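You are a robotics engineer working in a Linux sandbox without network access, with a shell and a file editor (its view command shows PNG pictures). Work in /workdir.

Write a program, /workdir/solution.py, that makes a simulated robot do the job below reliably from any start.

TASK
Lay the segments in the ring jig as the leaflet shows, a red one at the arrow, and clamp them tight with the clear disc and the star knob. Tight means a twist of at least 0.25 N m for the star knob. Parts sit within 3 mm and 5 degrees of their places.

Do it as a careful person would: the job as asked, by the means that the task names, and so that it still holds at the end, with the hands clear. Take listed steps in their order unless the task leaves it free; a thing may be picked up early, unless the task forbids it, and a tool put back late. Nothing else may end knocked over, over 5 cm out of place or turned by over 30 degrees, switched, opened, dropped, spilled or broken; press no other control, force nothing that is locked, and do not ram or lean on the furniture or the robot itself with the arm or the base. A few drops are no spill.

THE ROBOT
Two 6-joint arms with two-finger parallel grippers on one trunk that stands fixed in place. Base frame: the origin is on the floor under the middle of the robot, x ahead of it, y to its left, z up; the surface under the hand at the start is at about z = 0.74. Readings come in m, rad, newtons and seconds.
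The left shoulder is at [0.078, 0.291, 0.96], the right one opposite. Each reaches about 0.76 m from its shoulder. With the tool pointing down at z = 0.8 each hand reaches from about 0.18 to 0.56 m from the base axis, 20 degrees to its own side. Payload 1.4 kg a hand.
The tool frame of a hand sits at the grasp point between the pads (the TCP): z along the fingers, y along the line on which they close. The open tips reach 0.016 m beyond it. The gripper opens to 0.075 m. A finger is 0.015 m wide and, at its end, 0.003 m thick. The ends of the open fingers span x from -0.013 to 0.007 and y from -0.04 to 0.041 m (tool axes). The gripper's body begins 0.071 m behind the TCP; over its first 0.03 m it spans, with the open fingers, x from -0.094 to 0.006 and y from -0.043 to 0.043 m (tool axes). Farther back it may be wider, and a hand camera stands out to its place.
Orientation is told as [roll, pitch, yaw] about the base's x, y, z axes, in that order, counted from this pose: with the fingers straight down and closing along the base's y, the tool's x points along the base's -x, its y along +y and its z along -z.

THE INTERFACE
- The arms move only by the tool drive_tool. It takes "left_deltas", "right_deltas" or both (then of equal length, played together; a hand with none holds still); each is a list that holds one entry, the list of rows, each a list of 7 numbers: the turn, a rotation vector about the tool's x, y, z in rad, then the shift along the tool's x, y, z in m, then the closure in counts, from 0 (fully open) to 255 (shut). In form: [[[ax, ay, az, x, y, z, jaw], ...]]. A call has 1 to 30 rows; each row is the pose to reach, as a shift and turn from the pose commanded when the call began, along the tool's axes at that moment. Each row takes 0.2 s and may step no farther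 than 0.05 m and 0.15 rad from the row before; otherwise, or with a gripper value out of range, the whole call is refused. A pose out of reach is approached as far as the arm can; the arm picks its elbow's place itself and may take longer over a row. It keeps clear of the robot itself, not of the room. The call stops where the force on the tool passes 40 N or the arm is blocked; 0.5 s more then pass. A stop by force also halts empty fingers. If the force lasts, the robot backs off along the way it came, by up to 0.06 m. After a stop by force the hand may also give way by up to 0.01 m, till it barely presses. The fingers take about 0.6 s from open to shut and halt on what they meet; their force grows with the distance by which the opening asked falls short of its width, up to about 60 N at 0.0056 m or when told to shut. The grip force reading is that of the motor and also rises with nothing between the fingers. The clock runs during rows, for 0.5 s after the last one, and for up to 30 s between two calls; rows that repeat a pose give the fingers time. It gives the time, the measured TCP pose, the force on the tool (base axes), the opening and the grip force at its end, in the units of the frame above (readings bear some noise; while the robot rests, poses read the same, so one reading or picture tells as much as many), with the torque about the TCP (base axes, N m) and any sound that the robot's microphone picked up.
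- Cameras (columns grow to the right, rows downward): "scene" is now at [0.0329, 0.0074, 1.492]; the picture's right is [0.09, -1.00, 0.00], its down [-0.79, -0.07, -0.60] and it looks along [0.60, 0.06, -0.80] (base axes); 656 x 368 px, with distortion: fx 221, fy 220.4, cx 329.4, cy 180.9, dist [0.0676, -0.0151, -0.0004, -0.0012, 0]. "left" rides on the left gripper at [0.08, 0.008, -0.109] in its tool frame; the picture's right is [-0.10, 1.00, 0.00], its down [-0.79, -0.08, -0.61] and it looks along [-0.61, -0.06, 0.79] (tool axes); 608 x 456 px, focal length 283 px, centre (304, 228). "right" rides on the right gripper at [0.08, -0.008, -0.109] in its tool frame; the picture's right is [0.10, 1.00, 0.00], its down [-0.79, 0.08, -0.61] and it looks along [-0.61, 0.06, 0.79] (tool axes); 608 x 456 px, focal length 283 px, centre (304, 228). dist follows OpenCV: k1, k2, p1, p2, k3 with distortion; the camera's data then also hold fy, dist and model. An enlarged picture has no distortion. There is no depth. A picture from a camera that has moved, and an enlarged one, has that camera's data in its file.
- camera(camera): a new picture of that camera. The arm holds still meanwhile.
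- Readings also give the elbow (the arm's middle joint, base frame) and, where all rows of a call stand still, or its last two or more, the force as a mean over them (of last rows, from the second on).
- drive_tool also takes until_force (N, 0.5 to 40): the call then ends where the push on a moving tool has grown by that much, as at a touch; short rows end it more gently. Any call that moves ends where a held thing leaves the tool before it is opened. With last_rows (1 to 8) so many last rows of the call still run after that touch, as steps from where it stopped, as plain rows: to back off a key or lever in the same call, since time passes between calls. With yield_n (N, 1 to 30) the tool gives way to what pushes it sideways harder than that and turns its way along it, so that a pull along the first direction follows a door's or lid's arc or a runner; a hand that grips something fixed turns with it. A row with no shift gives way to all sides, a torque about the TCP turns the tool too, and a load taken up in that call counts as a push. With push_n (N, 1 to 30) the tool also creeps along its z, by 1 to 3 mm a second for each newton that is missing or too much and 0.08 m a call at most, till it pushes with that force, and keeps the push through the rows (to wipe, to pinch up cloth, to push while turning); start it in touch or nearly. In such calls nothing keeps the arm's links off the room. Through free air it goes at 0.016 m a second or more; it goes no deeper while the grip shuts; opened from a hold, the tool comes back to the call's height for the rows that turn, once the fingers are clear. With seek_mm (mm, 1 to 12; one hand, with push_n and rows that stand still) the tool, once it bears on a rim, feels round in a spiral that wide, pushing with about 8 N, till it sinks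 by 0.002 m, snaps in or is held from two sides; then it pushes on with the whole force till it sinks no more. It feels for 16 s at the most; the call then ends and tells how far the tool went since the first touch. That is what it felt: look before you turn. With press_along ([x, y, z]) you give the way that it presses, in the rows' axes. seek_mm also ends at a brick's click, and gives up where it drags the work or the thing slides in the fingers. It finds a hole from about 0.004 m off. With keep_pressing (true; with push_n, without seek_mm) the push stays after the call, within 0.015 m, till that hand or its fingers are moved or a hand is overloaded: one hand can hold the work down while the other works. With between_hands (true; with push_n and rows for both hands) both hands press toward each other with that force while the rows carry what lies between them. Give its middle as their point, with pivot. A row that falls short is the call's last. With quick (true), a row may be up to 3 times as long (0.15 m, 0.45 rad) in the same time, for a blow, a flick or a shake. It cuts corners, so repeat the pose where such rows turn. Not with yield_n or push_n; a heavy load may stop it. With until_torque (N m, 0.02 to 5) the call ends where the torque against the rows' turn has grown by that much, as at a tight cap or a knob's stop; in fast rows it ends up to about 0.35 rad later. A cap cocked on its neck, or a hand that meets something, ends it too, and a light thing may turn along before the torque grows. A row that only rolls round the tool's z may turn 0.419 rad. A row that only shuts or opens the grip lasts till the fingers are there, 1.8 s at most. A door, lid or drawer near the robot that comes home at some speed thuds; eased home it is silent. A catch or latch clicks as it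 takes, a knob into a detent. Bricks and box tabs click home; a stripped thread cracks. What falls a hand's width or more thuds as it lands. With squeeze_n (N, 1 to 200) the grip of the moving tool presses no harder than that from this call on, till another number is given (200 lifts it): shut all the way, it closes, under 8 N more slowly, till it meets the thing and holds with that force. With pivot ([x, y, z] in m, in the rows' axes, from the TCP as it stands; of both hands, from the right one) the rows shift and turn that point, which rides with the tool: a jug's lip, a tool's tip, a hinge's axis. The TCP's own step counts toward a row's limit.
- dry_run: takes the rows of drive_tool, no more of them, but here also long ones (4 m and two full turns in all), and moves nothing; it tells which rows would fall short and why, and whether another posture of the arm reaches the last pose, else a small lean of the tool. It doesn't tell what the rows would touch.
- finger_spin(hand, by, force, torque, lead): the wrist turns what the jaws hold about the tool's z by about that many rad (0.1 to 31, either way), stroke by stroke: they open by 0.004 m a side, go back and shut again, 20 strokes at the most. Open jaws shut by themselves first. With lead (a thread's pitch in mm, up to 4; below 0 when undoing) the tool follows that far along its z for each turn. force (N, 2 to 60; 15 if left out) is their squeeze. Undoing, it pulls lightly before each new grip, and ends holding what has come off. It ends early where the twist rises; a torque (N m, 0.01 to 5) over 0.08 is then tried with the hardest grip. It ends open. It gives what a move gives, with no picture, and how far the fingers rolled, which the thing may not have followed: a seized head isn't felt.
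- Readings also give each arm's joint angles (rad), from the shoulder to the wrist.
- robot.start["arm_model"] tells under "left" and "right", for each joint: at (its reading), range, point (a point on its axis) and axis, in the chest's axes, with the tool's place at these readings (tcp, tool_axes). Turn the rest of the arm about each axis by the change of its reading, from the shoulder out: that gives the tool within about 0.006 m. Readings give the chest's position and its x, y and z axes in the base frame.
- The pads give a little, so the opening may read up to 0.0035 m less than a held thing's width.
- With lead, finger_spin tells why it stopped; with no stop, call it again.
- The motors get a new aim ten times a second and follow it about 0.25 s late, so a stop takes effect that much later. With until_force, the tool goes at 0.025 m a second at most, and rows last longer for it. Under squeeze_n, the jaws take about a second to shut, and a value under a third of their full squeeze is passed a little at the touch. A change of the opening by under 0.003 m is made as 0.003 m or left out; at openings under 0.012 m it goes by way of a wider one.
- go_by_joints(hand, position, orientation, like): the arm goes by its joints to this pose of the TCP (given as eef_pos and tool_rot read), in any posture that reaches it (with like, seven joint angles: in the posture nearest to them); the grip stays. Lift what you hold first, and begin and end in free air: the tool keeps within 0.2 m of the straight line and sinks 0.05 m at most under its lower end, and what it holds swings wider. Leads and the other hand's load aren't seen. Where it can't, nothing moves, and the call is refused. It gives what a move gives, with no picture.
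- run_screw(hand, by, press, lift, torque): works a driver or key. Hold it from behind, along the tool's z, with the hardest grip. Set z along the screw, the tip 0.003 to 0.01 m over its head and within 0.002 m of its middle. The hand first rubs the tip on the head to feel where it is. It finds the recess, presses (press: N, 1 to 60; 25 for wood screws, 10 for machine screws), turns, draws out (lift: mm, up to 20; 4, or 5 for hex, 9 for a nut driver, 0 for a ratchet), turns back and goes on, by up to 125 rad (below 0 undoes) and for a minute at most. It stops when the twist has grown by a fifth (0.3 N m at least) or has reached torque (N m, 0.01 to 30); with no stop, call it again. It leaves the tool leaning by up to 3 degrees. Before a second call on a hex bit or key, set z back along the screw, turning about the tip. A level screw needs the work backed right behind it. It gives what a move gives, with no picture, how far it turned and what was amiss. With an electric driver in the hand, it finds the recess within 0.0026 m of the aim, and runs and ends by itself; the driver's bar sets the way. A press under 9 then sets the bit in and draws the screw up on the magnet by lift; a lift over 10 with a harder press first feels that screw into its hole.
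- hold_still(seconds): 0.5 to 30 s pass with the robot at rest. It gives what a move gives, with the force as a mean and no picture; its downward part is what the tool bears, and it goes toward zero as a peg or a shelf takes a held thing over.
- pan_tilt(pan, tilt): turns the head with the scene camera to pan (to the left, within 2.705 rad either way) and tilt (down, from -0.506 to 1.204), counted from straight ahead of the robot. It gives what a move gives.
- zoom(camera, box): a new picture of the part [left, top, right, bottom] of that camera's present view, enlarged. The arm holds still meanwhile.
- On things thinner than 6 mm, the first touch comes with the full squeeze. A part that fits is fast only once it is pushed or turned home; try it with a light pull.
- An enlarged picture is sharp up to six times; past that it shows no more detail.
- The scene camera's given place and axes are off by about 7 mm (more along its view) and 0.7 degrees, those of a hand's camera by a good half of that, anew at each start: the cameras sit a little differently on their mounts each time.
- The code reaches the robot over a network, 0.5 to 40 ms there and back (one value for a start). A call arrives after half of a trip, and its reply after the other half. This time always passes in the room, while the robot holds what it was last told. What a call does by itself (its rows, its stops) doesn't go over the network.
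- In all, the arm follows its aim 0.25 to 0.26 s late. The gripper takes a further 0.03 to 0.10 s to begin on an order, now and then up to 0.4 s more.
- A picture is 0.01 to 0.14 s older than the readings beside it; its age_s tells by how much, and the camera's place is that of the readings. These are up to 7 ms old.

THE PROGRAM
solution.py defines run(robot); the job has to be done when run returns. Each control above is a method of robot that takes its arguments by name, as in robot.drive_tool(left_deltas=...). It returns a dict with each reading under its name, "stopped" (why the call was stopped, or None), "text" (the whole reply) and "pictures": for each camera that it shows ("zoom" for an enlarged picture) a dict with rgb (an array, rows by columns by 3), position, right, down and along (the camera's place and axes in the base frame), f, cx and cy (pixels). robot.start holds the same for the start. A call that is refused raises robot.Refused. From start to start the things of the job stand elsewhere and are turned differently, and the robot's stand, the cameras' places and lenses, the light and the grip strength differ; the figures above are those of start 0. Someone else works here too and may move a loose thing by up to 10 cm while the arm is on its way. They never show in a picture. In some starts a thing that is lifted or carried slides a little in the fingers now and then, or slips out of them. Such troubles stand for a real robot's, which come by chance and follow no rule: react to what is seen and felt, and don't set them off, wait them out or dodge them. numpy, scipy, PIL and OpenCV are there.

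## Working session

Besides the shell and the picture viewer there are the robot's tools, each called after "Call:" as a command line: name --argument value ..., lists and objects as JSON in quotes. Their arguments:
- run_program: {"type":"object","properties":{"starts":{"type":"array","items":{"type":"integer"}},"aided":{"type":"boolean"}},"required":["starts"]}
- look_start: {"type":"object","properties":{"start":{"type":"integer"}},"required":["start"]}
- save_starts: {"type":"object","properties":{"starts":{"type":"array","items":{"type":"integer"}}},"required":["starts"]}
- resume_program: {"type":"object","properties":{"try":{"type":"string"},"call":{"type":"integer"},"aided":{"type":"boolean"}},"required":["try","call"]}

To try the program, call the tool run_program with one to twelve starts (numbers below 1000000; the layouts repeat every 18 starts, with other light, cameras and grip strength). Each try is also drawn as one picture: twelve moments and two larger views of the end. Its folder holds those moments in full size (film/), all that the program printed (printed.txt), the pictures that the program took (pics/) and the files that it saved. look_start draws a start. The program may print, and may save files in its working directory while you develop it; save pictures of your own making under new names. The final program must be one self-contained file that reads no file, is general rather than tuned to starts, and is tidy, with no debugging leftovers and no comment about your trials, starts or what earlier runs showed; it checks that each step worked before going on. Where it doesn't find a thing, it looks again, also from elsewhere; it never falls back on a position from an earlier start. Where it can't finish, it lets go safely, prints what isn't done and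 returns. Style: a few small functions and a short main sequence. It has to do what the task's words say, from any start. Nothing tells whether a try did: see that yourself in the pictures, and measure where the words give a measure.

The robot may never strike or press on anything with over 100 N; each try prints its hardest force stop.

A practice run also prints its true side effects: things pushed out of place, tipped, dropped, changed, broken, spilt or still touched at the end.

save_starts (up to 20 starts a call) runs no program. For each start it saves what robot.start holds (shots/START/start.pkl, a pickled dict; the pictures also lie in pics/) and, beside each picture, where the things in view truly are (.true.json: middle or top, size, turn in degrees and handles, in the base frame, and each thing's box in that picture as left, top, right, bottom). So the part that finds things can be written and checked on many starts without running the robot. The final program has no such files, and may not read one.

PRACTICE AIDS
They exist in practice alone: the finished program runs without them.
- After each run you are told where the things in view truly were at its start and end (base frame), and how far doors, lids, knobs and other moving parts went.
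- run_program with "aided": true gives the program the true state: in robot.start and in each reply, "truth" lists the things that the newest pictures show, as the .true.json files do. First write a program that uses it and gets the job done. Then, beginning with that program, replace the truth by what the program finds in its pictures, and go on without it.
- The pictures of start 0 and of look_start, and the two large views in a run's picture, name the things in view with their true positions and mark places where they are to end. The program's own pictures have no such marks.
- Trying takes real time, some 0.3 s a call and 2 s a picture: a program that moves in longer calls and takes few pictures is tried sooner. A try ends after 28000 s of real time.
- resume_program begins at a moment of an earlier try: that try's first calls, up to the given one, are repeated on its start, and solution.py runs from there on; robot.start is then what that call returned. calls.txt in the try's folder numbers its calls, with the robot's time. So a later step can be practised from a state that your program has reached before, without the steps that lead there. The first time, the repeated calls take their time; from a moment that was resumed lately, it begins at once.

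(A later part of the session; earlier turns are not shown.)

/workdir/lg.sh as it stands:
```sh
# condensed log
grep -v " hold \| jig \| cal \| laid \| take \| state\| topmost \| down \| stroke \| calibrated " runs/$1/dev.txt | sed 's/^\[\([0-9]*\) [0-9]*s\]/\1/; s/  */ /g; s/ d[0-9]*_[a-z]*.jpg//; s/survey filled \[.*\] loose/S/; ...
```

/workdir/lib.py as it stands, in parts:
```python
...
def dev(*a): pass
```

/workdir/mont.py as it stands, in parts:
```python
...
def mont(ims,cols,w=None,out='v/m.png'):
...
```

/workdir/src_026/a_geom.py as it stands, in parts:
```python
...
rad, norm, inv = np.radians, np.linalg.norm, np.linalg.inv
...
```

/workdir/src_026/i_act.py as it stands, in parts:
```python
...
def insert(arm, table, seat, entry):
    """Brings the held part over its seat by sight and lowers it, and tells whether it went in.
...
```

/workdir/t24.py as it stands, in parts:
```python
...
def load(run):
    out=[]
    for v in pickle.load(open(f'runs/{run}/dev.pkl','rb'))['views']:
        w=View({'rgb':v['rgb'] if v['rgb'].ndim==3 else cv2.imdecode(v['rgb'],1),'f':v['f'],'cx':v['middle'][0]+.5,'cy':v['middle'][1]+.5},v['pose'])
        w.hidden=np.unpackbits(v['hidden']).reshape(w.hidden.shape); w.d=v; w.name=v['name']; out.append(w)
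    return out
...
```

Call:
run_program --starts '[37,38,42,48,51,53,40,41,44,45,49,52]' --aided true

```text
start 37: the program ran to its end; ended at 1311 s after 977 calls; force stops 0; side effects: none; picture: runs/027_start37/film.png
truly, at the start (base frame, m): ring jig middle [0.48, -0.24, 0.775], turned -90.0 degrees; red wood segment middle [0.49, -0.012, 0.768], turned -96.0 degrees; pale wood segment middle [0.363, 0.1, 0.755], turned 106.0 degrees; dark wood segment middle [0.617, 0.038, 0.754], turned 83.0 degrees; pale wood segment middle [0.366, -0.054, 0.75], turned -8.0 degrees; red wood segment middle [0.424, 0.052, 0.768], turned -93.0 degrees; pale wood segment middle [0.583, -0.019, 0.768], turned 18.0 degrees; dark wood segment middle [0.471, 0.173, 0.754], turned -158.0 degrees; pale wood segment middle [0.511, -0.074, 0.768], turned -1.0 degrees; red wood segment middle [0.582, -0.079, 0.768], turned -170.0 degrees; pale wood segment middle [0.49, 0.052, 0.768], turned -93.0 degrees; dark wood segment middle [0.424, -0.012, 0.768], turned -96.0 degrees; pale wood segment middle [0.576, 0.16, 0.763], turned 45.0 degrees; press disc middle [0.456, -0.584, 0.769], turned -132.0 degrees; star knob middle [0.487, -0.432, 0.769], turned -180.0 degrees; segment board middle [0.49, 0.02, 0.749], turned -90.0 degrees
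truly, at the end (base frame, m): ring jig middle [0.48, -0.24, 0.775], turned -90.0 degrees; red wood segment middle [0.417, -0.24, 0.766], turned 90.0 degrees; pale wood segment middle [0.535, -0.272, 0.766], turned -120.0 degrees; dark wood segment middle [0.449, -0.185, 0.766], turned -150.0 degrees; pale wood segment middle [0.425, -0.209, 0.766], turned 60.0 degrees; red wood segment middle [0.511, -0.295, 0.766], turned -150.0 degrees; pale wood segment middle [0.534, -0.209, 0.766], turned -60.0 degrees; dark wood segment middle [0.543, -0.24, 0.766], turned -90.0 degrees; pale wood segment middle [0.48, -0.177, 0.766], turned -1.0 degrees; red wood segment middle [0.511, -0.185, 0.766], turned -30.0 degrees; pale wood segment middle [0.481, -0.304, 0.766], turned 180.0 degrees; dark wood segment middle [0.448, -0.295, 0.766], turned 150.0 degrees; pale wood segment middle [0.425, -0.272, 0.766], turned 120.0 degrees; press disc middle [0.48, -0.24, 0.787], turned 98.0 degrees; star knob middle [0.48, -0.24, 0.809], turned 173.0 degrees
Done: the ring is laid and clamped.

start 38: the program ran to its end; ended at 1348 s after 996 calls; force stops 0; side effects: none; picture: runs/027_start38/film.png
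truly, at the start (base frame, m): ring jig middle [0.48, -0.14, 0.775], turned -90.0 degrees; red wood segment middle [0.497, 0.105, 0.768], turned 80.0 degrees; pale wood segment middle [0.393, 0.261, 0.763], turned -49.0 degrees; dark wood segment middle [0.565, 0.17, 0.768], turned -125.0 degrees; pale wood segment middle [0.334, -0.015, 0.75], turned 156.0 degrees; red wood segment middle [0.422, 0.155, 0.768], turned -90.0 degrees; pale wood segment middle [0.557, 0.099, 0.768], turned -93.0 degrees; dark wood segment middle [0.494, 0.327, 0.75], turned -20.0 degrees; pale wood segment middle [0.471, 0.045, 0.768], turned -34.0 degrees; red wood segment middle [0.56, 0.035, 0.768], turned -80.0 degrees; pale wood segment middle [0.473, 0.165, 0.768], turned -111.0 degrees; dark wood segment middle [0.346, 0.075, 0.75], turned 90.0 degrees; pale wood segment middle [0.549, 0.251, 0.768], turned 119.0 degrees; press disc middle [0.532, -0.472, 0.769], turned 91.0 degrees; star knob middle [0.45, -0.325, 0.769], turned -91.0 degrees; segment board middle [0.489, 0.127, 0.749], turned -87.0 degrees
truly, at the end (base frame, m): ring jig middle [0.48, -0.14, 0.775], turned -90.0 degrees; red wood segment middle [0.416, -0.141, 0.766], turned 90.0 degrees; pale wood segment middle [0.534, -0.109, 0.766], turned -60.0 degrees; dark wood segment middle [0.448, -0.086, 0.766], turned 30.0 degrees; pale wood segment middle [0.425, -0.172, 0.766], turned 120.0 degrees; red wood segment middle [0.511, -0.085, 0.766], turned -30.0 degrees; pale wood segment middle [0.48, -0.078, 0.766], turned 0.0 degrees; dark wood segment middle [0.543, -0.14, 0.766], turned 90.0 degrees; pale wood segment middle [0.48, -0.204, 0.766], turned -180.0 degrees; red wood segment middle [0.511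, -0.195, 0.766], turned -150.0 degrees; pale wood segment middle [0.425, -0.109, 0.766], turned 60.0 degrees; dark wood segment middle [0.448, -0.195, 0.766], turned -30.0 degrees; pale wood segment middle [0.534, -0.172, 0.766], turned -120.0 degrees; press disc middle [0.48, -0.141, 0.787], turned -61.0 degrees; star knob middle [0.48, -0.14, 0.809], turned -91.0 degrees; press board middle [0.488, -0.421, 0.753], turned -91.0 degrees
Trying again: the right arm stopped: the part slipped out of its fingers
Trying again: the right arm stopped: the part slipped out of its fingers
Done: the ring is laid and clamped.

start 42: the program ran to its end; ended at 1320 s after 982 calls; force stops 0; side effects: none; picture: runs/027_start42/film.png
truly, at the start (base frame, m): ring jig middle [0.464, -0.203, 0.775], turned 88.0 degrees; red wood segment middle [0.497, 0.035, 0.768], turned -99.0 degrees; pale wood segment middle [0.414, 0.182, 0.768], turned 27.0 degrees; dark wood segment middle [0.629, 0.107, 0.754], turned 88.0 degrees; pale wood segment middle [0.348, -0.048, 0.75], turned -8.0 degrees; red wood segment middle [0.376, 0.148, 0.755], turned 63.0 degrees; pale wood segment middle [0.591, 0.03, 0.768], turned -173.0 degrees; dark wood segment middle [0.503, 0.163, 0.768], turned -89.0 degrees; pale wood segment middle [0.494, -0.029, 0.768], turned -93.0 degrees; red wood segment middle [0.56, -0.032, 0.768], turned -86.0 degrees; pale wood segment middle [0.5, 0.099, 0.768], turned -96.0 degrees; dark wood segment middle [0.418, 0.044, 0.768], turned -18.0 degrees; pale wood segment middle [0.563, 0.233, 0.754], turned 162.0 degrees; press disc middle [0.52, -0.504, 0.769], turned -166.0 degrees; star knob middle [0.408, -0.351, 0.769],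 turned -5.0 degrees; segment board middle [0.498, 0.067, 0.749], turned -93.0 degrees
truly, at the end (base frame, m): ring jig middle [0.464, -0.203, 0.775], turned 88.0 degrees; red wood segment middle [0.431, -0.256, 0.766], turned 148.0 degrees; pale wood segment middle [0.466, -0.14, 0.766], turned -2.0 degrees; dark wood segment middle [0.494, -0.259, 0.766], turned 28.0 degrees; pale wood segment middle [0.41, -0.17, 0.766], turned 58.0 degrees; red wood segment middle [0.434, -0.148, 0.766], turned -152.0 degrees; pale wood segment middle [0.408, -0.234, 0.766], turned 118.0 degrees; dark wood segment middle [0.497, -0.149, 0.766], turned -32.0 degrees; pale wood segment middle [0.463, -0.267, 0.766], turned 178.0 degrees; red wood segment middle [0.527, -0.205, 0.766], turned -92.0 degrees; pale wood segment middle [0.519, -0.173, 0.766], turned -62.0 degrees; dark wood segment middle [0.401, -0.201, 0.766], turned 88.0 degrees; pale wood segment middle [0.518, -0.236, 0.766], turned -122.0 degrees; press disc middle [0.465, -0.204, 0.787], turned 73.0 degrees; star knob middle [0.464, -0.203, 0.809], turned -44.0 degrees
Done: the ring is laid and clamped.

start 48: the program ran to its end; ended at 1418 s after 1005 calls; force stops 0; side effects: none; picture: runs/027_start48/film.png
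truly, at the start (base frame, m): ring jig middle [0.512, -0.231, 0.775], turned 0.0 degrees; red wood segment middle [0.505, 0.025, 0.768], turned -100.0 degrees; pale wood segment middle [0.504, 0.215, 0.754], turned 137.0 degrees; dark wood segment middle [0.633, 0.056, 0.754], turned 66.0 degrees; pale wood segment middle [0.348, -0.056, 0.75], turned -141.0 degrees; red wood segment middle [0.361, 0.108, 0.75], turned -156.0 degrees; pale wood segment middle [0.6, 0.013, 0.768], turned -164.0 degrees; dark wood segment middle [0.54, 0.154, 0.768], turned -68.0 degrees; pale wood segment middle [0.49, -0.052, 0.768], turned -29.0 degrees; red wood segment middle [0.593, -0.063, 0.768], turned -53.0 degrees; pale wood segment middle [0.545, 0.091, 0.768], turned 161.0 degrees; dark wood segment middle [0.439, 0.03, 0.768], turned -100.0 degrees; pale wood segment middle [0.607, 0.15, 0.768], turned -33.0 degrees; press disc middle [0.48, -0.556, 0.769], turned -20.0 degrees; star knob middle [0.455, -0.42, 0.769], turned -89.0 degrees; segment board middle [0.508, 0.057, 0.749], turned -94.0 degrees
truly, at the end (base frame, m): ring jig middle [0.512, -0.231, 0.775], turned 0.0 degrees; red wood segment middle [0.512, -0.295, 0.766], turned 180.0 degrees; pale wood segment middle [0.575, -0.231, 0.766], turned 91.0 degrees; dark wood segment middle [0.567, -0.262, 0.766], turned 60.0 degrees; pale wood segment middle [0.481, -0.286, 0.766], turned 150.0 degrees; red wood segment middle [0.457, -0.2, 0.766], turned -120.0 degrees; pale wood segment middle [0.544, -0.285, 0.766], turned -150.0 degrees; dark wood segment middle [0.512, -0.168, 0.766], turned 0.0 degrees; pale wood segment middle [0.449, -0.231, 0.766], turned 90.0 degrees; red wood segment middle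 [0.566, -0.199, 0.766], turned -60.0 degrees; pale wood segment middle [0.481, -0.176, 0.766], turned 30.0 degrees; dark wood segment middle [0.458, -0.262, 0.766], turned 119.0 degrees; pale wood segment middle [0.543, -0.177, 0.766], turned -30.0 degrees; press disc middle [0.512, -0.231, 0.787], turned 180.0 degrees; star knob middle [0.512, -0.231, 0.809], turned -88.0 degrees
Done: the ring is laid and clamped.

start 51: the program ran to its end; ended at 1289 s after 937 calls; force stops 0; side effects: none; picture: runs/027_start51/film.png
truly, at the start (base frame, m): ring jig middle [0.48, -0.14, 0.775], turned -90.0 degrees; red wood segment middle [0.488, 0.082, 0.768], turned -99.0 degrees; pale wood segment middle [0.361, 0.233, 0.755], turned -78.0 degrees; dark wood segment middle [0.582, 0.129, 0.768], turned -67.0 degrees; pale wood segment middle [0.326, 0.014, 0.75], turned -105.0 degrees; red wood segment middle [0.358, 0.127, 0.755], turned 90.0 degrees; pale wood segment middle [0.563, 0.073, 0.768], turned -26.0 degrees; dark wood segment middle [0.493, 0.21, 0.768], turned -89.0 degrees; pale wood segment middle [0.485, 0.018, 0.768], turned -93.0 degrees; red wood segment middle [0.551, 0.015, 0.768], turned -86.0 degrees; pale wood segment middle [0.49, 0.146, 0.768], turned -96.0 degrees; dark wood segment middle [0.422, 0.085, 0.768], turned -99.0 degrees; pale wood segment middle [0.584, 0.221, 0.768], turned -31.0 degrees; press disc middle [0.436, -0.472, 0.769], turned -96.0 degrees; star knob middle [0.487, -0.3, 0.769], turned 110.0 degrees; segment board middle [0.489, 0.114, 0.749], turned -93.0 degrees
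truly, at the end (base frame, m): ring jig middle [0.48, -0.14, 0.775], turned -90.0 degrees; red wood segment middle [0.511, -0.085, 0.766], turned -30.0 degrees; pale wood segment middle [0.535, -0.171, 0.766], turned -120.0 degrees; dark wood segment middle [0.544, -0.14, 0.766], turned -90.0 degrees; pale wood segment middle [0.425, -0.172, 0.766], turned 120.0 degrees; red wood segment middle [0.417, -0.14, 0.766], turned 90.0 degrees; pale wood segment middle [0.535, -0.108, 0.766], turned -60.0 degrees; dark wood segment middle [0.448, -0.085, 0.766], turned 30.0 degrees; pale wood segment middle [0.481, -0.203, 0.766], turned -180.0 degrees; red wood segment middle [0.512, -0.195, 0.766], turned -150.0 degrees; pale wood segment middle [0.426, -0.108, 0.766], turned 61.0 degrees; dark wood segment middle [0.448, -0.195, 0.766], turned 150.0 degrees; pale wood segment middle [0.48, -0.076, 0.766], turned 0.0 degrees; press disc middle [0.479, -0.14, 0.787], turned 134.0 degrees; star knob middle [0.48, -0.14, 0.809], turned -100.0 degrees; segment board middle [0.489, 0.114, 0.749], turned -93.0 degrees
Done: the ring is laid and clamped.

start 53: the program ran to its end; ended at 1319 s after 1005 calls; force stops 0; side effects: none; picture: runs/027_start53/film.png
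truly, at the start (base frame, m): ring jig middle [0.48, -0.14, 0.775], turned -90.0 degrees; red wood segment middle [0.496, 0.107, 0.768], turned -91.0 degrees; pale wood segment middle [0.429, 0.263, 0.768], turned -130.0 degrees; dark wood segment middle [0.612, 0.196, 0.754], turned 77.0 degrees; pale wood segment middle [0.424, 0.006, 0.768], turned -158.0 degrees; red wood segment middle [0.425, 0.165, 0.768], turned -88.0 degrees; pale wood segment middle [0.587, 0.121, 0.768], turned 39.0 degrees; dark wood segment middle [0.485, 0.234, 0.768], turned -81.0 degrees; pale wood segment middle [0.535, 0.019, 0.768], turned 147.0 degrees; red wood segment middle [0.593, 0.05, 0.768], turned -73.0 degrees; pale wood segment middle [0.49, 0.17, 0.768], turned -88.0 degrees; dark wood segment middle [0.376, 0.086, 0.755], turned -84.0 degrees; pale wood segment middle [0.559, 0.27, 0.768], turned -37.0 degrees; press disc middle [0.455, -0.5, 0.769], turned -27.0 degrees; star knob middle [0.474, -0.342, 0.769], turned -95.0 degrees; segment board middle [0.493, 0.139, 0.749], turned -85.0 degrees
truly, at the end (base frame, m): ring jig middle [0.48, -0.14, 0.775], turned -90.0 degrees; red wood segment middle [0.417, -0.14, 0.766], turned 90.0 degrees; pale wood segment middle [0.425, -0.172, 0.766], turned 120.0 degrees; dark wood segment middle [0.543, -0.14, 0.766], turned 90.0 degrees; pale wood segment middle [0.479, -0.203, 0.766], turned -180.0 degrees; red wood segment middle [0.511, -0.086, 0.766], turned -30.0 degrees; pale wood segment middle [0.534, -0.109, 0.766], turned -60.0 degrees; dark wood segment middle [0.448, -0.195, 0.766], turned 150.0 degrees; pale wood segment middle [0.534, -0.172, 0.766], turned -120.0 degrees; red wood segment middle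 [0.512, -0.195, 0.766], turned -150.0 degrees; pale wood segment middle [0.426, -0.109, 0.766], turned 60.0 degrees; dark wood segment middle [0.448, -0.086, 0.766], turned 30.0 degrees; pale wood segment middle [0.479, -0.077, 0.766], turned 0.0 degrees; press disc middle [0.48, -0.14, 0.787], turned -148.0 degrees; star knob middle [0.48, -0.14, 0.809], turned -111.0 degrees; segment board middle [0.493, 0.139, 0.749], turned -85.0 degrees
Trying again: the part is not where it was
Done: the ring is laid and clamped.

start 40: the program ran to its end; ended at 1498 s after 1054 calls; force stops 0; side effects: none; picture: runs/027_start40/film.png
truly, at the start (base frame, m): ring jig middle [0.48, -0.24, 0.775], turned -90.0 degrees; red wood segment middle [0.489, -0.006, 0.768], turned -92.0 degrees; pale wood segment middle [0.399, 0.134, 0.768], turned -115.0 degrees; dark wood segment middle [0.55, 0.063, 0.768], turned -86.0 degrees; pale wood segment middle [0.37, -0.093, 0.755], turned -79.0 degrees; red wood segment middle [0.418, 0.053, 0.768], turned -89.0 degrees; pale wood segment middle [0.555, -0.001, 0.768], turned -92.0 degrees; dark wood segment middle [0.483, 0.148, 0.768], turned -108.0 degrees; pale wood segment middle [0.494, -0.069, 0.768], turned -86.0 degrees; red wood segment middle [0.546, -0.076, 0.768], turned -143.0 degrees; pale wood segment middle [0.486, 0.084, 0.768], turned -143.0 degrees; dark wood segment middle [0.437, -0.02, 0.768], turned -159.0 degrees; pale wood segment middle [0.576, 0.195, 0.754], turned 150.0 degrees; press disc middle [0.501, -0.567, 0.769], turned -83.0 degrees; star knob middle [0.405, -0.454, 0.769], turned 172.0 degrees; segment board middle [0.487, 0.026, 0.749], turned -86.0 degrees
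truly, at the end (base frame, m): ring jig middle [0.48, -0.24, 0.775], turned -90.0 degrees; red wood segment middle [0.416, -0.241, 0.766], turned 90.0 degrees; pale wood segment middle [0.48, -0.304, 0.766], turned -180.0 degrees; dark wood segment middle [0.543, -0.24, 0.766], turned -90.0 degrees; pale wood segment middle [0.534, -0.209, 0.766], turned -60.0 degrees; red wood segment middle [0.511, -0.295, 0.766], turned -150.0 degrees; pale wood segment middle [0.425, -0.208, 0.766], turned 60.0 degrees; dark wood segment middle [0.448, -0.185, 0.766], turned 30.0 degrees; pale wood segment middle [0.425, -0.272, 0.766], turned 120.0 degrees; red wood segment middle [0.511, -0.186, 0.766], turned -30.0 degrees; pale wood segment middle [0.535, -0.272, 0.766], turned -120.0 degrees; dark wood segment middle [0.448, -0.295, 0.766], turned 150.0 degrees; pale wood segment middle [0.48, -0.178, 0.766], turned 180.0 degrees; press disc middle [0.48, -0.24, 0.787], turned -53.0 degrees; star knob middle [0.48, -0.24, 0.809], turned 170.0 degrees
Trying again: the fingers did not close on the part
Done: the ring is laid and clamped.

start 41: the program ran to its end; ended at 1293 s after 948 calls; force stops 0; side effects: none; picture: runs/027_start41/film.png
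truly, at the start (base frame, m): ring jig middle [0.48, -0.14, 0.775], turned -90.0 degrees; red wood segment middle [0.482, 0.105, 0.768], turned 111.0 degrees; pale wood segment middle [0.442, 0.238, 0.768], turned -92.0 degrees; dark wood segment middle [0.566, 0.16, 0.768], turned -96.0 degrees; pale wood segment middle [0.35, -0.021, 0.75], turned 96.0 degrees; red wood segment middle [0.434, 0.174, 0.768], turned -99.0 degrees; pale wood segment middle [0.551, 0.102, 0.768], turned -20.0 degrees; dark wood segment middle [0.507, 0.231, 0.768], turned -92.0 degrees; pale wood segment middle [0.505, 0.024, 0.768], turned 83.0 degrees; red wood segment middle [0.578, 0.022, 0.768], turned 102.0 degrees; pale wood segment middle [0.515, 0.168, 0.768], turned 17.0 degrees; dark wood segment middle [0.402, 0.123, 0.768], turned 146.0 degrees; pale wood segment middle [0.561, 0.312, 0.75], turned -89.0 degrees; press disc middle [0.484, -0.497, 0.769], turned -110.0 degrees; star knob middle [0.476, -0.337, 0.769], turned -92.0 degrees; segment board middle [0.496, 0.135, 0.749], turned -96.0 degrees
truly, at the end (base frame, m): ring jig middle [0.48, -0.14, 0.775], turned -90.0 degrees; red wood segment middle [0.417, -0.14, 0.766], turned 90.0 degrees; pale wood segment middle [0.481, -0.203, 0.766], turned 180.0 degrees; dark wood segment middle [0.543, -0.14, 0.766], turned -90.0 degrees; pale wood segment middle [0.425, -0.108, 0.766], turned 60.0 degrees; red wood segment middle [0.511, -0.085, 0.766], turned -30.0 degrees; pale wood segment middle [0.535, -0.108, 0.766], turned -60.0 degrees; dark wood segment middle [0.448, -0.086, 0.766], turned 30.0 degrees; pale wood segment middle [0.425, -0.172, 0.766], turned 120.0 degrees; red wood segment middle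 [0.511, -0.195, 0.766], turned -150.0 degrees; pale wood segment middle [0.48, -0.077, 0.766], turned 0.0 degrees; dark wood segment middle [0.449, -0.195, 0.766], turned 150.0 degrees; pale wood segment middle [0.535, -0.172, 0.766], turned 60.0 degrees; press disc middle [0.48, -0.14, 0.787], turned 100.0 degrees; star knob middle [0.48, -0.14, 0.809], turned 52.0 degrees; segment board middle [0.497, 0.135, 0.749], turned -96.0 degrees
Trying again: the left arm stopped: stopped in row 5 (left hand): the held thing left the tool; the commanded pose is now the measured one
Trying again: the part is not where it was
Trying again: the right arm stopped: the part slipped out of its fingers
Done: the ring is laid and clamped.

start 44: the program ran to its end; ended at 1399 s after 1013 calls; force stops 0; side effects: none; picture: runs/027_start44/film.png
truly, at the start (base frame, m): ring jig middle [0.48, -0.14, 0.775], turned -90.0 degrees; red wood segment middle [0.49, 0.088, 0.768], turned -96.0 degrees; pale wood segment middle [0.434, 0.303, 0.75], turned -4.0 degrees; dark wood segment middle [0.556, 0.152, 0.768], turned -90.0 degrees; pale wood segment middle [0.424, 0.024, 0.768], turned -83.0 degrees; red wood segment middle [0.401, 0.167, 0.768], turned -25.0 degrees; pale wood segment middle [0.587, 0.081, 0.768], turned 97.0 degrees; dark wood segment middle [0.49, 0.216, 0.768], turned -86.0 degrees; pale wood segment middle [0.49, 0.024, 0.768], turned -90.0 degrees; red wood segment middle [0.626, 0.024, 0.75], turned -98.0 degrees; pale wood segment middle [0.49, 0.152, 0.768], turned -93.0 degrees; dark wood segment middle [0.361, 0.085, 0.755], turned -99.0 degrees; pale wood segment middle [0.556, 0.216, 0.768], turned -86.0 degrees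; press disc middle [0.486, -0.503, 0.769], turned -100.0 degrees; star knob middle [0.45, -0.332, 0.769], turned 66.0 degrees; segment board middle [0.49, 0.12, 0.749], turned -90.0 degrees
truly, at the end (base frame, m): ring jig middle [0.48, -0.14, 0.775], turned -90.0 degrees; red wood segment middle [0.417, -0.14, 0.766], turned 90.0 degrees; pale wood segment middle [0.535, -0.172, 0.766], turned 60.0 degrees; dark wood segment middle [0.448, -0.195, 0.766], turned 150.0 degrees; pale wood segment middle [0.425, -0.171, 0.766], turned 120.0 degrees; red wood segment middle [0.512, -0.085, 0.766], turned -30.0 degrees; pale wood segment middle [0.535, -0.108, 0.766], turned -60.0 degrees; dark wood segment middle [0.448, -0.086, 0.766], turned 30.0 degrees; pale wood segment middle [0.48, -0.203, 0.766], turned 180.0 degrees; red wood segment middle [0.512, -0.195, 0.766], turned 30.0 degrees; pale wood segment middle [0.48, -0.077, 0.766], turned 0.0 degrees; dark wood segment middle [0.543, -0.14, 0.766], turned -90.0 degrees; pale wood segment middle [0.425, -0.108, 0.766], turned 60.0 degrees; press disc middle [0.48, -0.139, 0.787], turned 110.0 degrees; star knob middle [0.48, -0.14, 0.809], turned 17.0 degrees; segment board middle [0.49, 0.12, 0.749], turned -90.0 degrees
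Trying again: the part is not where it was
Done: the ring is laid and clamped.

start 45: the program ran to its end; ended at 1399 s after 979 calls; force stops 0; side effects: none; picture: runs/027_start45/film.png
truly, at the start (base frame, m): ring jig middle [0.48, -0.09, 0.775], turned -90.0 degrees; red wood segment middle [0.49, 0.138, 0.768], turned -96.0 degrees; pale wood segment middle [0.424, 0.299, 0.768], turned -128.0 degrees; dark wood segment middle [0.556, 0.202, 0.768], turned -90.0 degrees; pale wood segment middle [0.347, 0.091, 0.75], turned 141.0 degrees; red wood segment middle [0.424, 0.202, 0.768], turned -93.0 degrees; pale wood segment middle [0.556, 0.138, 0.768], turned -96.0 degrees; dark wood segment middle [0.489, 0.289, 0.768], turned -154.0 degrees; pale wood segment middle [0.49, 0.074, 0.768], turned -90.0 degrees; red wood segment middle [0.556, 0.074, 0.768], turned -83.0 degrees; pale wood segment middle [0.49, 0.202, 0.768], turned -93.0 degrees; dark wood segment middle [0.424, 0.138, 0.768], turned -96.0 degrees; pale wood segment middle [0.571, 0.324, 0.754], turned 152.0 degrees; press disc middle [0.485, -0.398, 0.769], turned -90.0 degrees; star knob middle [0.392, -0.241, 0.769], turned -147.0 degrees; segment board middle [0.49, 0.17, 0.749], turned -90.0 degrees
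truly, at the end (base frame, m): ring jig middle [0.48, -0.09, 0.775], turned -90.0 degrees; red wood segment middle [0.511, -0.036, 0.766], turned -30.0 degrees; pale wood segment middle [0.48, -0.154, 0.766], turned 180.0 degrees; dark wood segment middle [0.543, -0.091, 0.766], turned -90.0 degrees; pale wood segment middle [0.425, -0.122, 0.766], turned 120.0 degrees; red wood segment middle [0.416, -0.091, 0.766], turned 90.0 degrees; pale wood segment middle [0.535, -0.059, 0.766], turned -60.0 degrees; dark wood segment middle [0.448, -0.145, 0.766], turned 150.0 degrees; pale wood segment middle [0.48, -0.027, 0.766], turned 0.0 degrees; red wood segment middle [0.512, -0.145, 0.766], turned -150.0 degrees; pale wood segment middle [0.425, -0.059, 0.766], turned 60.0 degrees; dark wood segment middle [0.449, -0.036, 0.766], turned 30.0 degrees; pale wood segment middle [0.534, -0.122, 0.766], turned -120.0 degrees; press disc middle [0.481, -0.091, 0.787], turned -60.0 degrees; star knob middle [0.48, -0.09, 0.809], turned 157.0 degrees; segment board middle [0.49, 0.17, 0.749], turned -90.0 degrees
Trying again: the part is not where it was
Done: the ring is laid and clamped.

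start 49: the program ran to its end; ended at 1320 s after 1015 calls; force stops 0; side effects: none; picture: runs/027_start49/film.png
truly, at the start (base frame, m): ring jig middle [0.48, -0.19, 0.775], turned -90.0 degrees; red wood segment middle [0.507, 0.036, 0.768], turned 121.0 degrees; pale wood segment middle [0.427, 0.166, 0.768], turned -86.0 degrees; dark wood segment middle [0.559, 0.102, 0.768], turned -90.0 degrees; pale wood segment middle [0.368, -0.007, 0.75], turned 130.0 degrees; red wood segment middle [0.407, 0.107, 0.768], turned 112.0 degrees; pale wood segment middle [0.587, 0.032, 0.768], turned 42.0 degrees; dark wood segment middle [0.503, 0.174, 0.768], turned 117.0 degrees; pale wood segment middle [0.492, -0.026, 0.768], turned -90.0 degrees; red wood segment middle [0.582, -0.047, 0.768], turned -72.0 degrees; pale wood segment middle [0.493, 0.102, 0.768], turned -93.0 degrees; dark wood segment middle [0.437, 0.047, 0.768], turned 75.0 degrees; pale wood segment middle [0.589, 0.173, 0.768], turned 92.0 degrees; press disc middle [0.535, -0.521, 0.769], turned -94.0 degrees; star knob middle [0.462, -0.384, 0.769], turned 36.0 degrees; segment board middle [0.493, 0.07, 0.749], turned -90.0 degrees
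truly, at the end (base frame, m): ring jig middle [0.48, -0.19, 0.775], turned -90.0 degrees; red wood segment middle [0.511, -0.246, 0.766], turned -150.0 degrees; pale wood segment middle [0.481, -0.254, 0.766], turned 180.0 degrees; dark wood segment middle [0.543, -0.19, 0.766], turned -90.0 degrees; pale wood segment middle [0.425, -0.159, 0.766], turned 60.0 degrees; red wood segment middle [0.416, -0.191, 0.766], turned 90.0 degrees; pale wood segment middle [0.48, -0.127, 0.766], turned 0.0 degrees; dark wood segment middle [0.448, -0.245, 0.766], turned 150.0 degrees; pale wood segment middle [0.425, -0.223, 0.766], turned 120.0 degrees; red wood segment middle [0.511, -0.135, 0.766], turned -30.0 degrees; pale wood segment middle [0.535, -0.222, 0.766], turned -120.0 degrees; dark wood segment middle [0.449, -0.135, 0.766], turned 30.0 degrees; pale wood segment middle [0.535, -0.158, 0.766], turned -60.0 degrees; press disc middle [0.48, -0.19, 0.787], turned -34.0 degrees; star knob middle [0.48, -0.19, 0.809], turned 40.0 degrees
Trying again: the right arm stopped: the part slipped out of its fingers
Trying again: the left arm stopped: the part slipped out of its fingers
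Trying again: the left arm stopped: stopped in row 1 (left hand): the held thing left the tool; the commanded pose is now the measured one
Done: the ring is laid and clamped.

start 52: the program ran to its end; ended at 1434 s after 1060 calls; force stops 0; side effects: none; picture: runs/027_start52/film.png
truly, at the start (base frame, m): ring jig middle [0.48, -0.14, 0.775], turned -90.0 degrees; red wood segment middle [0.496, 0.129, 0.768], turned -98.0 degrees; pale wood segment middle [0.417, 0.257, 0.768], turned -90.0 degrees; dark wood segment middle [0.565, 0.19, 0.768], turned -92.0 degrees; pale wood segment middle [0.365, 0.022, 0.75], turned 77.0 degrees; red wood segment middle [0.433, 0.196, 0.768], turned -95.0 degrees; pale wood segment middle [0.562, 0.126, 0.768], turned -98.0 degrees; dark wood segment middle [0.505, 0.272, 0.768], turned 111.0 degrees; pale wood segment middle [0.494, 0.065, 0.768], turned -92.0 degrees; red wood segment middle [0.56, 0.062, 0.768], turned -85.0 degrees; pale wood segment middle [0.499, 0.193, 0.768], turned -95.0 degrees; dark wood segment middle [0.404, 0.143, 0.768], turned 162.0 degrees; pale wood segment middle [0.586, 0.256, 0.768], turned -83.0 degrees; press disc middle [0.533, -0.485, 0.769], turned 174.0 degrees; star knob middle [0.443, -0.33, 0.769], turned -87.0 degrees; segment board middle [0.498, 0.161, 0.749], turned -92.0 degrees
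truly, at the end (base frame, m): ring jig middle [0.48, -0.14, 0.775], turned -90.0 degrees; red wood segment middle [0.417, -0.14, 0.766], turned 90.0 degrees; pale wood segment middle [0.425, -0.172, 0.766], turned 120.0 degrees; dark wood segment middle [0.543, -0.139, 0.766], turned -90.0 degrees; pale wood segment middle [0.425, -0.108, 0.766], turned 60.0 degrees; red wood segment middle [0.511, -0.085, 0.766], turned -30.0 degrees; pale wood segment middle [0.534, -0.108, 0.766], turned -60.0 degrees; dark wood segment middle [0.449, -0.085, 0.766], turned 30.0 degrees; pale wood segment middle [0.48, -0.077, 0.766], turned 0.0 degrees; red wood segment middle [0.512, -0.194, 0.766], turned -150.0 degrees; pale wood segment middle [0.48, -0.203, 0.766], turned -180.0 degrees; dark wood segment middle [0.449, -0.195, 0.766], turned 150.0 degrees; pale wood segment middle [0.534, -0.171, 0.766], turned -120.0 degrees; press disc middle [0.48, -0.139, 0.787], turned -137.0 degrees; star knob middle [0.48, -0.14, 0.809], turned -138.0 degrees; segment board middle [0.498, 0.161, 0.749], turned -92.0 degrees
Trying again: the fingers did not close on the part
Done: the ring is laid and clamped.
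```

```bash
cd /workdir; ls runs/027_start37 | grep -v "^d[0-9]"; head -c 600 runs/027_start37/printed.txt; grep -h " tight " runs/027_*/dev.txt | cut -c1-120; for s in 38 41 49 40 52 53 44 45; do echo == $s; sh lg.sh 027_start$s 62 | grep -A1 "TROUBLE" | cut -c1-330; done
```

```text
calls.txt
dev.pkl
dev.txt
film
film.png
pics
printed.txt
solution.py
Done: the ring is laid and clamped.
[970 1303s] tight r 222 [0.08, 0.05, 0.13, 0.18, 0.24, 0.25, 0.48, 0.57] 0.06 
[989 1340s] tight r 223 [0.11, 0.1, 0.23, 0.24, 0.31, 0.49, 0.44, 0.67] 0.06 
[1047 1490s] tight r 223 [0.07, 0.1, 0.15, 0.19, 0.26, 0.38, 0.49, 0.72] 0.06 
[941 1285s] tight r 222 [0.07, 0.12, 0.16, 0.11, 0.24, 0.3, 0.51, 0.71] 0.06 
[975 1311s] tight r 223 [0.08, 0.12, 0.11, 0.17, 0.27, 0.42, 0.51, 0.64] 0.06 
[1006 1391s] tight r 222 [0.03, 0.11, 0.12, 0.2, 0.27, 0.36, 0.49, 0.8] 0.06 
[972 1390s] tight r 222 [0.07, 0.12, 0.11, 0.18, 0.25, 0.32, 0.41, 0.56] 0.06 
[998 1410s] tight r 222 [0.07, 0.11, 0.12, 0.17, 0.21, 0.33, 0.51, 0.68] 0.06 
[1008 1312s] tight r 221 [0.07, 0.06, 0.07, 0.14, 0.16, 0.2, 0.25, 0.53] 0.06 
[930 1280s] tight r 222 [0.07, 0.1, 0.11, 0.15, 0.21, 0.29, 0.46, 0.65] 0.06 
[1053 1426s] tight r 222 [0.07, 0.12, 0.08, 0.16, 0.25, 0.27, 0.47, 0.64] 0.06 
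[998 1311s] tight r 222 [0.08, 0.09, 0.12, 0.2, 0.24, 0.35, 0.5, 0.71] 0.06 
== 38
213 S DKdddpppppp | move r dark at [0.354 0.078 0.75 ] c1.5 w30/48 tilt0 | grip r 0.0290| place r 0 0.02 | 227 REPLY drive_tool stopped in row 3 (right hand): the held t| 227 TROUBLE the right arm stopped: the part slipped out of its| 
233 S DKddppppppd | move r dark at [ 0.443 -0.196 0.774] c0.8 w30/48 tilt0 | grip r 0.0290| place r 0 0.03 | above r [ 0.6 1.1 14. ] | seen r [-0.3 0.1 -0.8] | 
--
644 S DK | move r disc at [ 0.545 -0.468 0.769] c0.0 w40/58 tilt0 | grip r 0.0383| place r 3 0.01 | 656 REPLY drive_tool stopped in row 3 (right hand): the held t| 656 TROUBLE the right arm stopped: the part slipped out of its| 
662 S KD | move r disc at [ 0.539 -0.466 0.769] c0.0 w40/58 tilt0 | grip r 0.0383| place r 3 0.01 | above r [ 0.8 -0.6 38.3] | seen r [ 0.7 -0.6 26.2] | seen r [-0.1 -0.1 0.5] | 
== 41
90 S KDrrrdddpppppp | move l red at [0.473 0.119 0.768] c2.3 w30/48 tilt0 | grip l 0.0290| 99 REPLY drive_tool stopped in row 5 (left hand): the held thi| 99 TROUBLE the left arm stopped: stopped in row 5 (left hand):| 
105 S KDrrdddppppppr | move l red at [0.48 0.127 0.768] c2.3 w30/48 tilt0 | grip l 0.0290| place l 0 1.27 | above l [-0.4 0.7 11.3] | seen l [-0.3 0.5 -0.4] | 
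--
163 S KDrdddpppppp | move l red at [0.571 0.037 0.768] c4.9 w38/56 tilt0 | 167 TROUBLE the part is not where it was | 
173 S KDdddppppppr | move l red at [0.535 0.057 0.768] c4.4 w38/56 tilt0 | grip l 0.0362| place l 0 100.00 | 
195 S KDdddppppppr | move r red at [ 0.308 -0.104 0.75 ] c1.0 w30/48 tilt0 | grip r 0.0290| place r 1 0.06 | above r [-1.2 0.4 13.6] | seen r [1. 0. 5.] | above r [-0.4 -0.9 12.7] | seen r [ 1.5 -0.6 5.1] | 233 REPLY drive_tool stopped in row 10 (right hand): the held | 233 TROUBLE the right arm stopped: the part slipped out of 
238 S KDdddpppppp | move l dark at [0.498 0.245 0.768] c2.1 w30/48 tilt0 | grip l 0.0290| place l 2 1.14 | above l [ 0.1 -0.3 14. ] | seen l [0.9 0.5 1.7] | 
== 49
142 S KDrdddppppppr | move r red at [0.305 0.03 0.75 ] c1.0 w30/48 tilt0 | grip r 0.0290| place r 1 0.04 | 154 REPLY drive_tool stopped in row 3 (right hand): the held t| 154 TROUBLE the right arm stopped: the part slipped out of its| 
160 S KDrdddppppppr | move r red at [ 0.5 -0.253 0.781] c3.0 w30/48 tilt0 | move r red at [ 0.506 -0.256 0.773] c3.0 w30/48 tilt0 | grip r 0.0288| place r 1 1.78 | above r [ 0.6 0.4 12.1] | seen r [-0.6 -0.4 -0.5] | 
--
478 S KDpppp | move l pale at [0.419 0.153 0.768] c2.4 w30/48 tilt0 | grip l 0.0290| 487 TROUBLE the left arm stopped: the part slipped out of its | 488 REPLY drive_tool stopped in row 1 (left hand): the held th| 488 TROUBLE the left arm stopped: stopped in row 1 (left hand)| 
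494 S KDpppp | move r pale at [0.485 0.088 0.768] c3.0 w30/48 tilt0 | grip r 0.0288| place r 2 1.05 | above r [ 0.3 -0.6 23.9] | seen r [ 0. 1.3 10.9] | seen r [ 0.1 -0.3 0.1] | 
== 40
526 S KDppp | move l pale at [0.566 0.002 0.768] c4.1 w30/48 tilt0 | grip l 0.0475| 537 TROUBLE the fingers did not close on the part | 
543 S KDppp | move l pale at [0.573 0.007 0.768] c3.7 w30/48 tilt0 | grip l 0.0290| place l 0 100.00 | 
== 52
236 S KDdddpppppp | move l dark at [0.571 0.183 0.768] c1.9 w30/48 tilt0 | grip l 0.0481| 245 TROUBLE the fingers did not close on the part | 
251 S KDddppppppd | move l dark at [0.512 0.266 0.768] c2.1 w30/48 tilt0 | move l dark at [0.409 0.138 0.768] c2.2 w30/48 tilt0 | grip l 0.0292| place l 0 100.06 | 
== 53
269 S DKdddpppppp | move l dark at [0.499 0.225 0.768] c2.3 w30/48 tilt0 | 273 TROUBLE the part is not where it was | 
279 S DKddppppppd | move l dark at [0.545 0.196 0.768] c2.6 w30/48 tilt0 | grip l 0.0290| place l 0 100.02 | 
== 44
90 S DKrrrdddpppppp | move l red at [0.403 0.166 0.768] c2.3 w30/48 tilt0 | 94 TROUBLE the part is not where it was | 
100 S DKrrdddppppppr | move l red at [0.432 0.112 0.768] c2.3 w30/48 tilt0 | grip l 0.0288| place l 2 0.74 | above l [ 0.2 -0.2 13.3] | seen l [-0.5 0.6 -0.1] | 
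== 45
134 S KDrrdddpppppp | move l red at [0.489 0.126 0.768] c1.7 w30/48 tilt0 | 138 TROUBLE the part is not where it was | 
144 S KDrdddppppppr | move l red at [0.51 0.104 0.768] c1.7 w30/48 tilt0 | grip l 0.0290| place l 2 0.88 | above l [ 3.1 -2. 9.3] | seen l [ 0.5 0.6 -0.1] | 
```

```bash
cd /workdir; grep -B3 "did not close" runs/027_start40/dev.txt runs/027_start52/dev.txt | cut -d- -f2- | cut -c1-150; grep -A5 "did not close" runs/027_start40/dev.txt runs/027_start52/dev.txt | grep " take \| move "| cut -c1-150; cat mont.py; python3 - <<'E'
import re,cv2,sys
sys.path.insert(0,'/workdir')
from mont import mont
ims=[]
for s in (40,52):
    L=open(f'runs/027_start{s}/dev.txt').read().split('\n'); i=[k for k,l in enumerate(L) if 'did not close' in l][0]
    a=[l for l in L[:i] if ' take ' in l][-1]; b=[l for l in L[i:] if ' take ' in l][0]
    for l in (a,b): ims.append(cv2.imread(f'runs/027_start{s}/'+l.split()[-1]))
mont(ims,2,600)
E
```

```text
[526 774s] move l pale at [0.566 0.002 0.768] c4.1 w30/48 tilt0 
[530 782s] take l 0.82 off [-3.7  0.9  2.3] 7.9deg d138_take.jpg
[535 796s] grip l width 0.0475 miss [-29.5   4.2  17. ] 
runs/027_start40/dev.txt:[537 799s] TROUBLE  the fingers did not close on the part 
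-
[236 308s] move l dark at [0.571 0.183 0.768] c1.9 w30/48 tilt0 
[240 314s] take l 0.76 off [-0.7  2.3  3.2] 1.9deg d054_take.jpg
[243 322s] grip l width 0.0481 miss [ 0.7 -0.4  7. ] 
runs/027_start52/dev.txt:[245 324s] TROUBLE  the fingers did not close on the part 
runs/027_start40/dev.txt-[543 805s] move l pale at [0.573 0.007 0.768] c3.7 w30/48 tilt0 
runs/027_start52/dev.txt-[251 330s] move l dark at [0.512 0.266 0.768] c2.1 w30/48 tilt0 
import sys,cv2,numpy as np
def mont(ims,cols,w=None,out='v/m.png'):
    ims=[cv2.imread(i) if isinstance(i,str) else i for i in ims]
    w=w or ims[0].shape[1]
    ims=[cv2.resize(i,(w,int(i.shape[0]*w/i.shape[1])),interpolation=cv2.INTER_AREA if w<i.shape[1] else cv2.INTER_CUBIC) for i in ims]
    h=max(i.shape[0] for i in ims)
    rows=(len(ims)+cols-1)//cols
    M=np.zeros((rows*h,cols*w,3),np.uint8)
    for k,i in enumerate(ims): M[k//cols*h:k//cols*h+i.shape[0],k%cols*w:k%cols*w+w]=i
    cv2.imwrite(out,M)
if __name__=='__main__':
    mont(sys.argv[3:],int(sys.argv[1]),int(sys.argv[2]))
```

View /workdir/v/m.png

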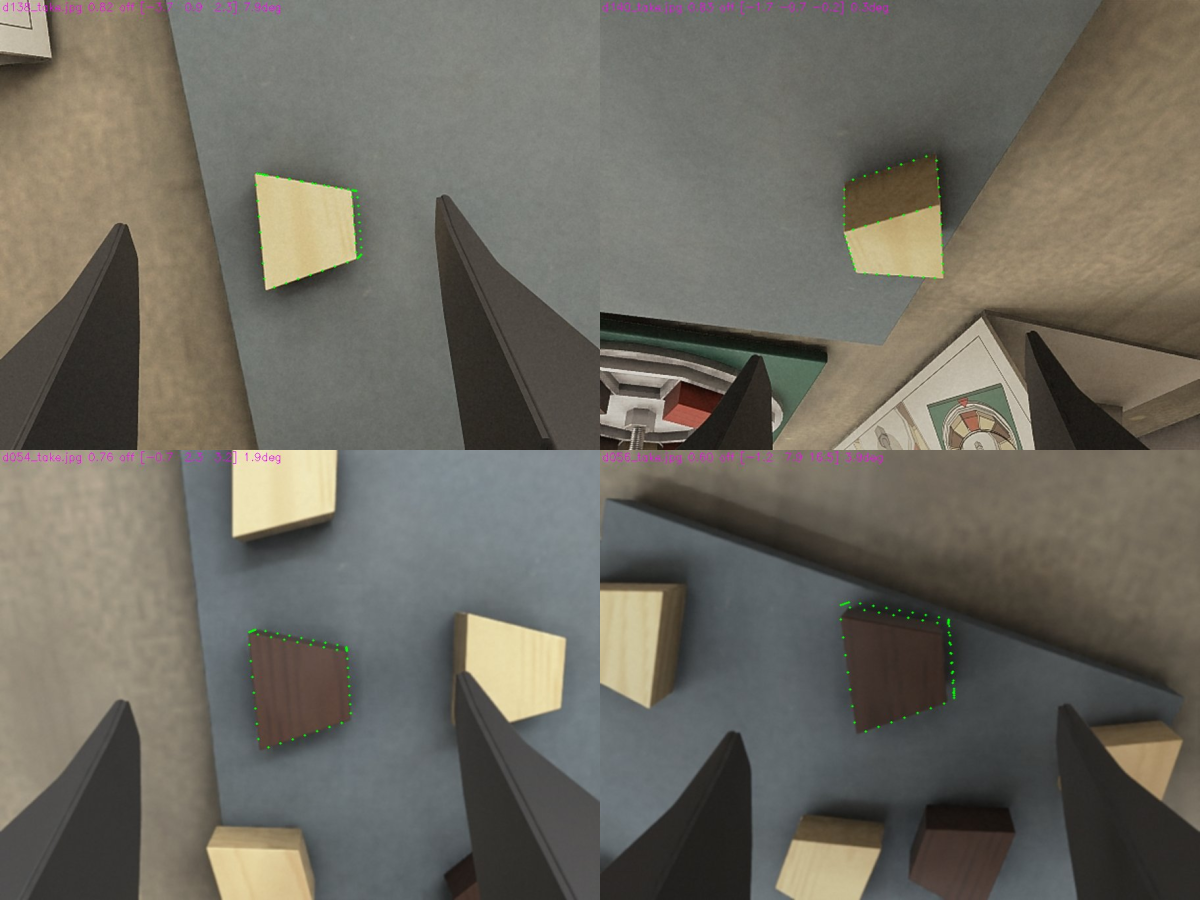

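```bash
cd /workdir; grep -n "^\[53[1-7] " runs/027_start40/dev.txt | cut -c1-200; sed -n '530,538p' runs/027_start40/calls.txt | cut -c1-220; sed -n '240,246p' runs/027_start52/calls.txt | cut -c1-220; python3 - <<'E'
import pickle,numpy as np
np.set_printoptions(precision=3,suppress=True,linewidth=200)
for s,p in ((40,[.566,.002]),(52,[.571,.183])):
    d=pickle.load(open(f'runs/027_start{s}/dev.pkl','rb'))
    n=0
    for l in d['LOG']:
        if l[1]=='left' and np.linalg.norm(l[3][:2,3]-p)<.03 and n<7:
            n+=1; print(s,l[0],'goal',l[3][:3,3],'got',l[4][:3,3],'z',l[3][:3,2],'ang',l[5],'miss',l[6]-l[5],'aim',l[7]-l[5])
E
```

```text
272:[535 796s] grip l width 0.0475 miss [-29.5   4.2  17. ] 
273:[537 799s] TROUBLE  the fingers did not close on the part 
530 781.9 s zoom
531 786.7 s drive_tool
532 789.3 s drive_tool
533 791.8 s drive_tool
534 794.4 s drive_tool
535 796.3 s drive_tool
536 797.1 s drive_tool
537 799.0 s drive_tool
538 800.8 s drive_tool
240 314.1 s zoom
241 317.1 s drive_tool
242 320.8 s drive_tool
243 321.9 s drive_tool
244 322.6 s drive_tool
245 324.3 s drive_tool
246 325.4 s drive_tool
40 settle goal [0.567 0.008 0.805] got [0.534 0.016 0.796] z [-0.125 -0.458 -0.88 ] ang [-0.326  1.492 -0.007  1.643  0.518 -1.912] miss [ 0.01  -0.031  0.121  0.011  0.067  0.01 ] aim [-0.007  0.01   0.207 -0.014 -0.007 -0.005]
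40 settle goal [0.567 0.008 0.805] got [0.536 0.015 0.798] z [-0.125 -0.458 -0.88 ] ang [-0.326  1.492 -0.007  1.643  0.518 -1.912] miss [ 0.011 -0.072  0.198 -0.042  0.071  0.007] aim [-0.011  0.014  0.207 -0.018 -0.011 -0.009]
40 settle goal [0.567 0.008 0.805] got [0.535 0.014 0.798] z [-0.125 -0.458 -0.88 ] ang [-0.326  1.492 -0.007  1.643  0.518 -1.912] miss [ 0.009 -0.05   0.15  -0.011  0.068  0.003] aim [-0.015  0.018  0.207 -0.014 -0.015 -0.012]
40 settle goal [0.567 0.008 0.805] got [0.535 0.014 0.799] z [-0.125 -0.458 -0.88 ] ang [-0.326  1.492 -0.007  1.643  0.518 -1.912] miss [ 0.007 -0.055  0.16  -0.016  0.068  0.001] aim [-0.019  0.022  0.207 -0.01  -0.019 -0.014]
40 line goal [0.564 0.008 0.78 ] got [0.535 0.012 0.797] z [-0.125 -0.458 -0.88 ] ang [-0.328  1.538 -0.007  1.595  0.518 -1.914] miss [ 0.016 -0.103  0.195  0.001  0.118  0.005] aim [-0.021  0.026  0.207 -0.006 -0.023 -0.014]
40 line goal [0.545 0.011 0.836] got [0.508 0.037 0.784] z [-0.222 -0.531 -0.817] ang [-0.306  1.457 -0.007  1.774  0.636 -1.901] miss [ 0.003 -0.044  0.25  -0.055 -0.099  0.008] aim [ 0.002 -0.006  0.207 -0.018 -0.128  0.003]
40 settle goal [0.567 0.015 0.803] got [0.561 0.012 0.8  ] z [ 0.238 -0.44  -0.866] ang [-0.469  1.134  0.582  0.998  0.315  0.542] miss [-0.013 -0.002  0.014 -0.003 -0.014 -0.012] aim [-0.017  0.022  0.009 -0.009 -0.019 -0.014]
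52 settle goal [0.57  0.189 0.813] got [0.572 0.19  0.815] z [-0.023 -0.382 -0.924] ang [ 0.004  1.131  0.653  1.352  0.418 -1.574] miss [ 0.002 -0.003 -0.002 -0.001 -0.001  0.001] aim [-0.004  0.018  0.    -0.005  0.011 -0.006]
52 settle goal [0.57  0.189 0.813] got [0.571 0.189 0.813] z [-0.023 -0.382 -0.924] ang [ 0.004  1.131  0.653  1.352  0.418 -1.574] miss [ 0.001  0.007 -0.011  0.005  0.001 -0.001] aim [-0.005  0.02   0.001 -0.005  0.011 -0.006]
52 line goal [0.57  0.189 0.788] got [0.571 0.188 0.795] z [-0.023 -0.382 -0.924] ang [ 0.003  1.169  0.681  1.286  0.418 -1.575] miss [ 0.001 -0.012 -0.003  0.011  0.006 -0.002] aim [-0.006  0.017  0.005 -0.007  0.002 -0.002]
52 line goal [0.571 0.188 0.835] got [0.569 0.187 0.83 ] z [-0.022 -0.39  -0.921] ang [ 0.005  1.108  0.613  1.414  0.426 -1.574] miss [-0.001  0.009  0.001  0.     0.    -0.   ] aim [ 0.    -0.012 -0.015  0.011 -0.006  0.005]
```

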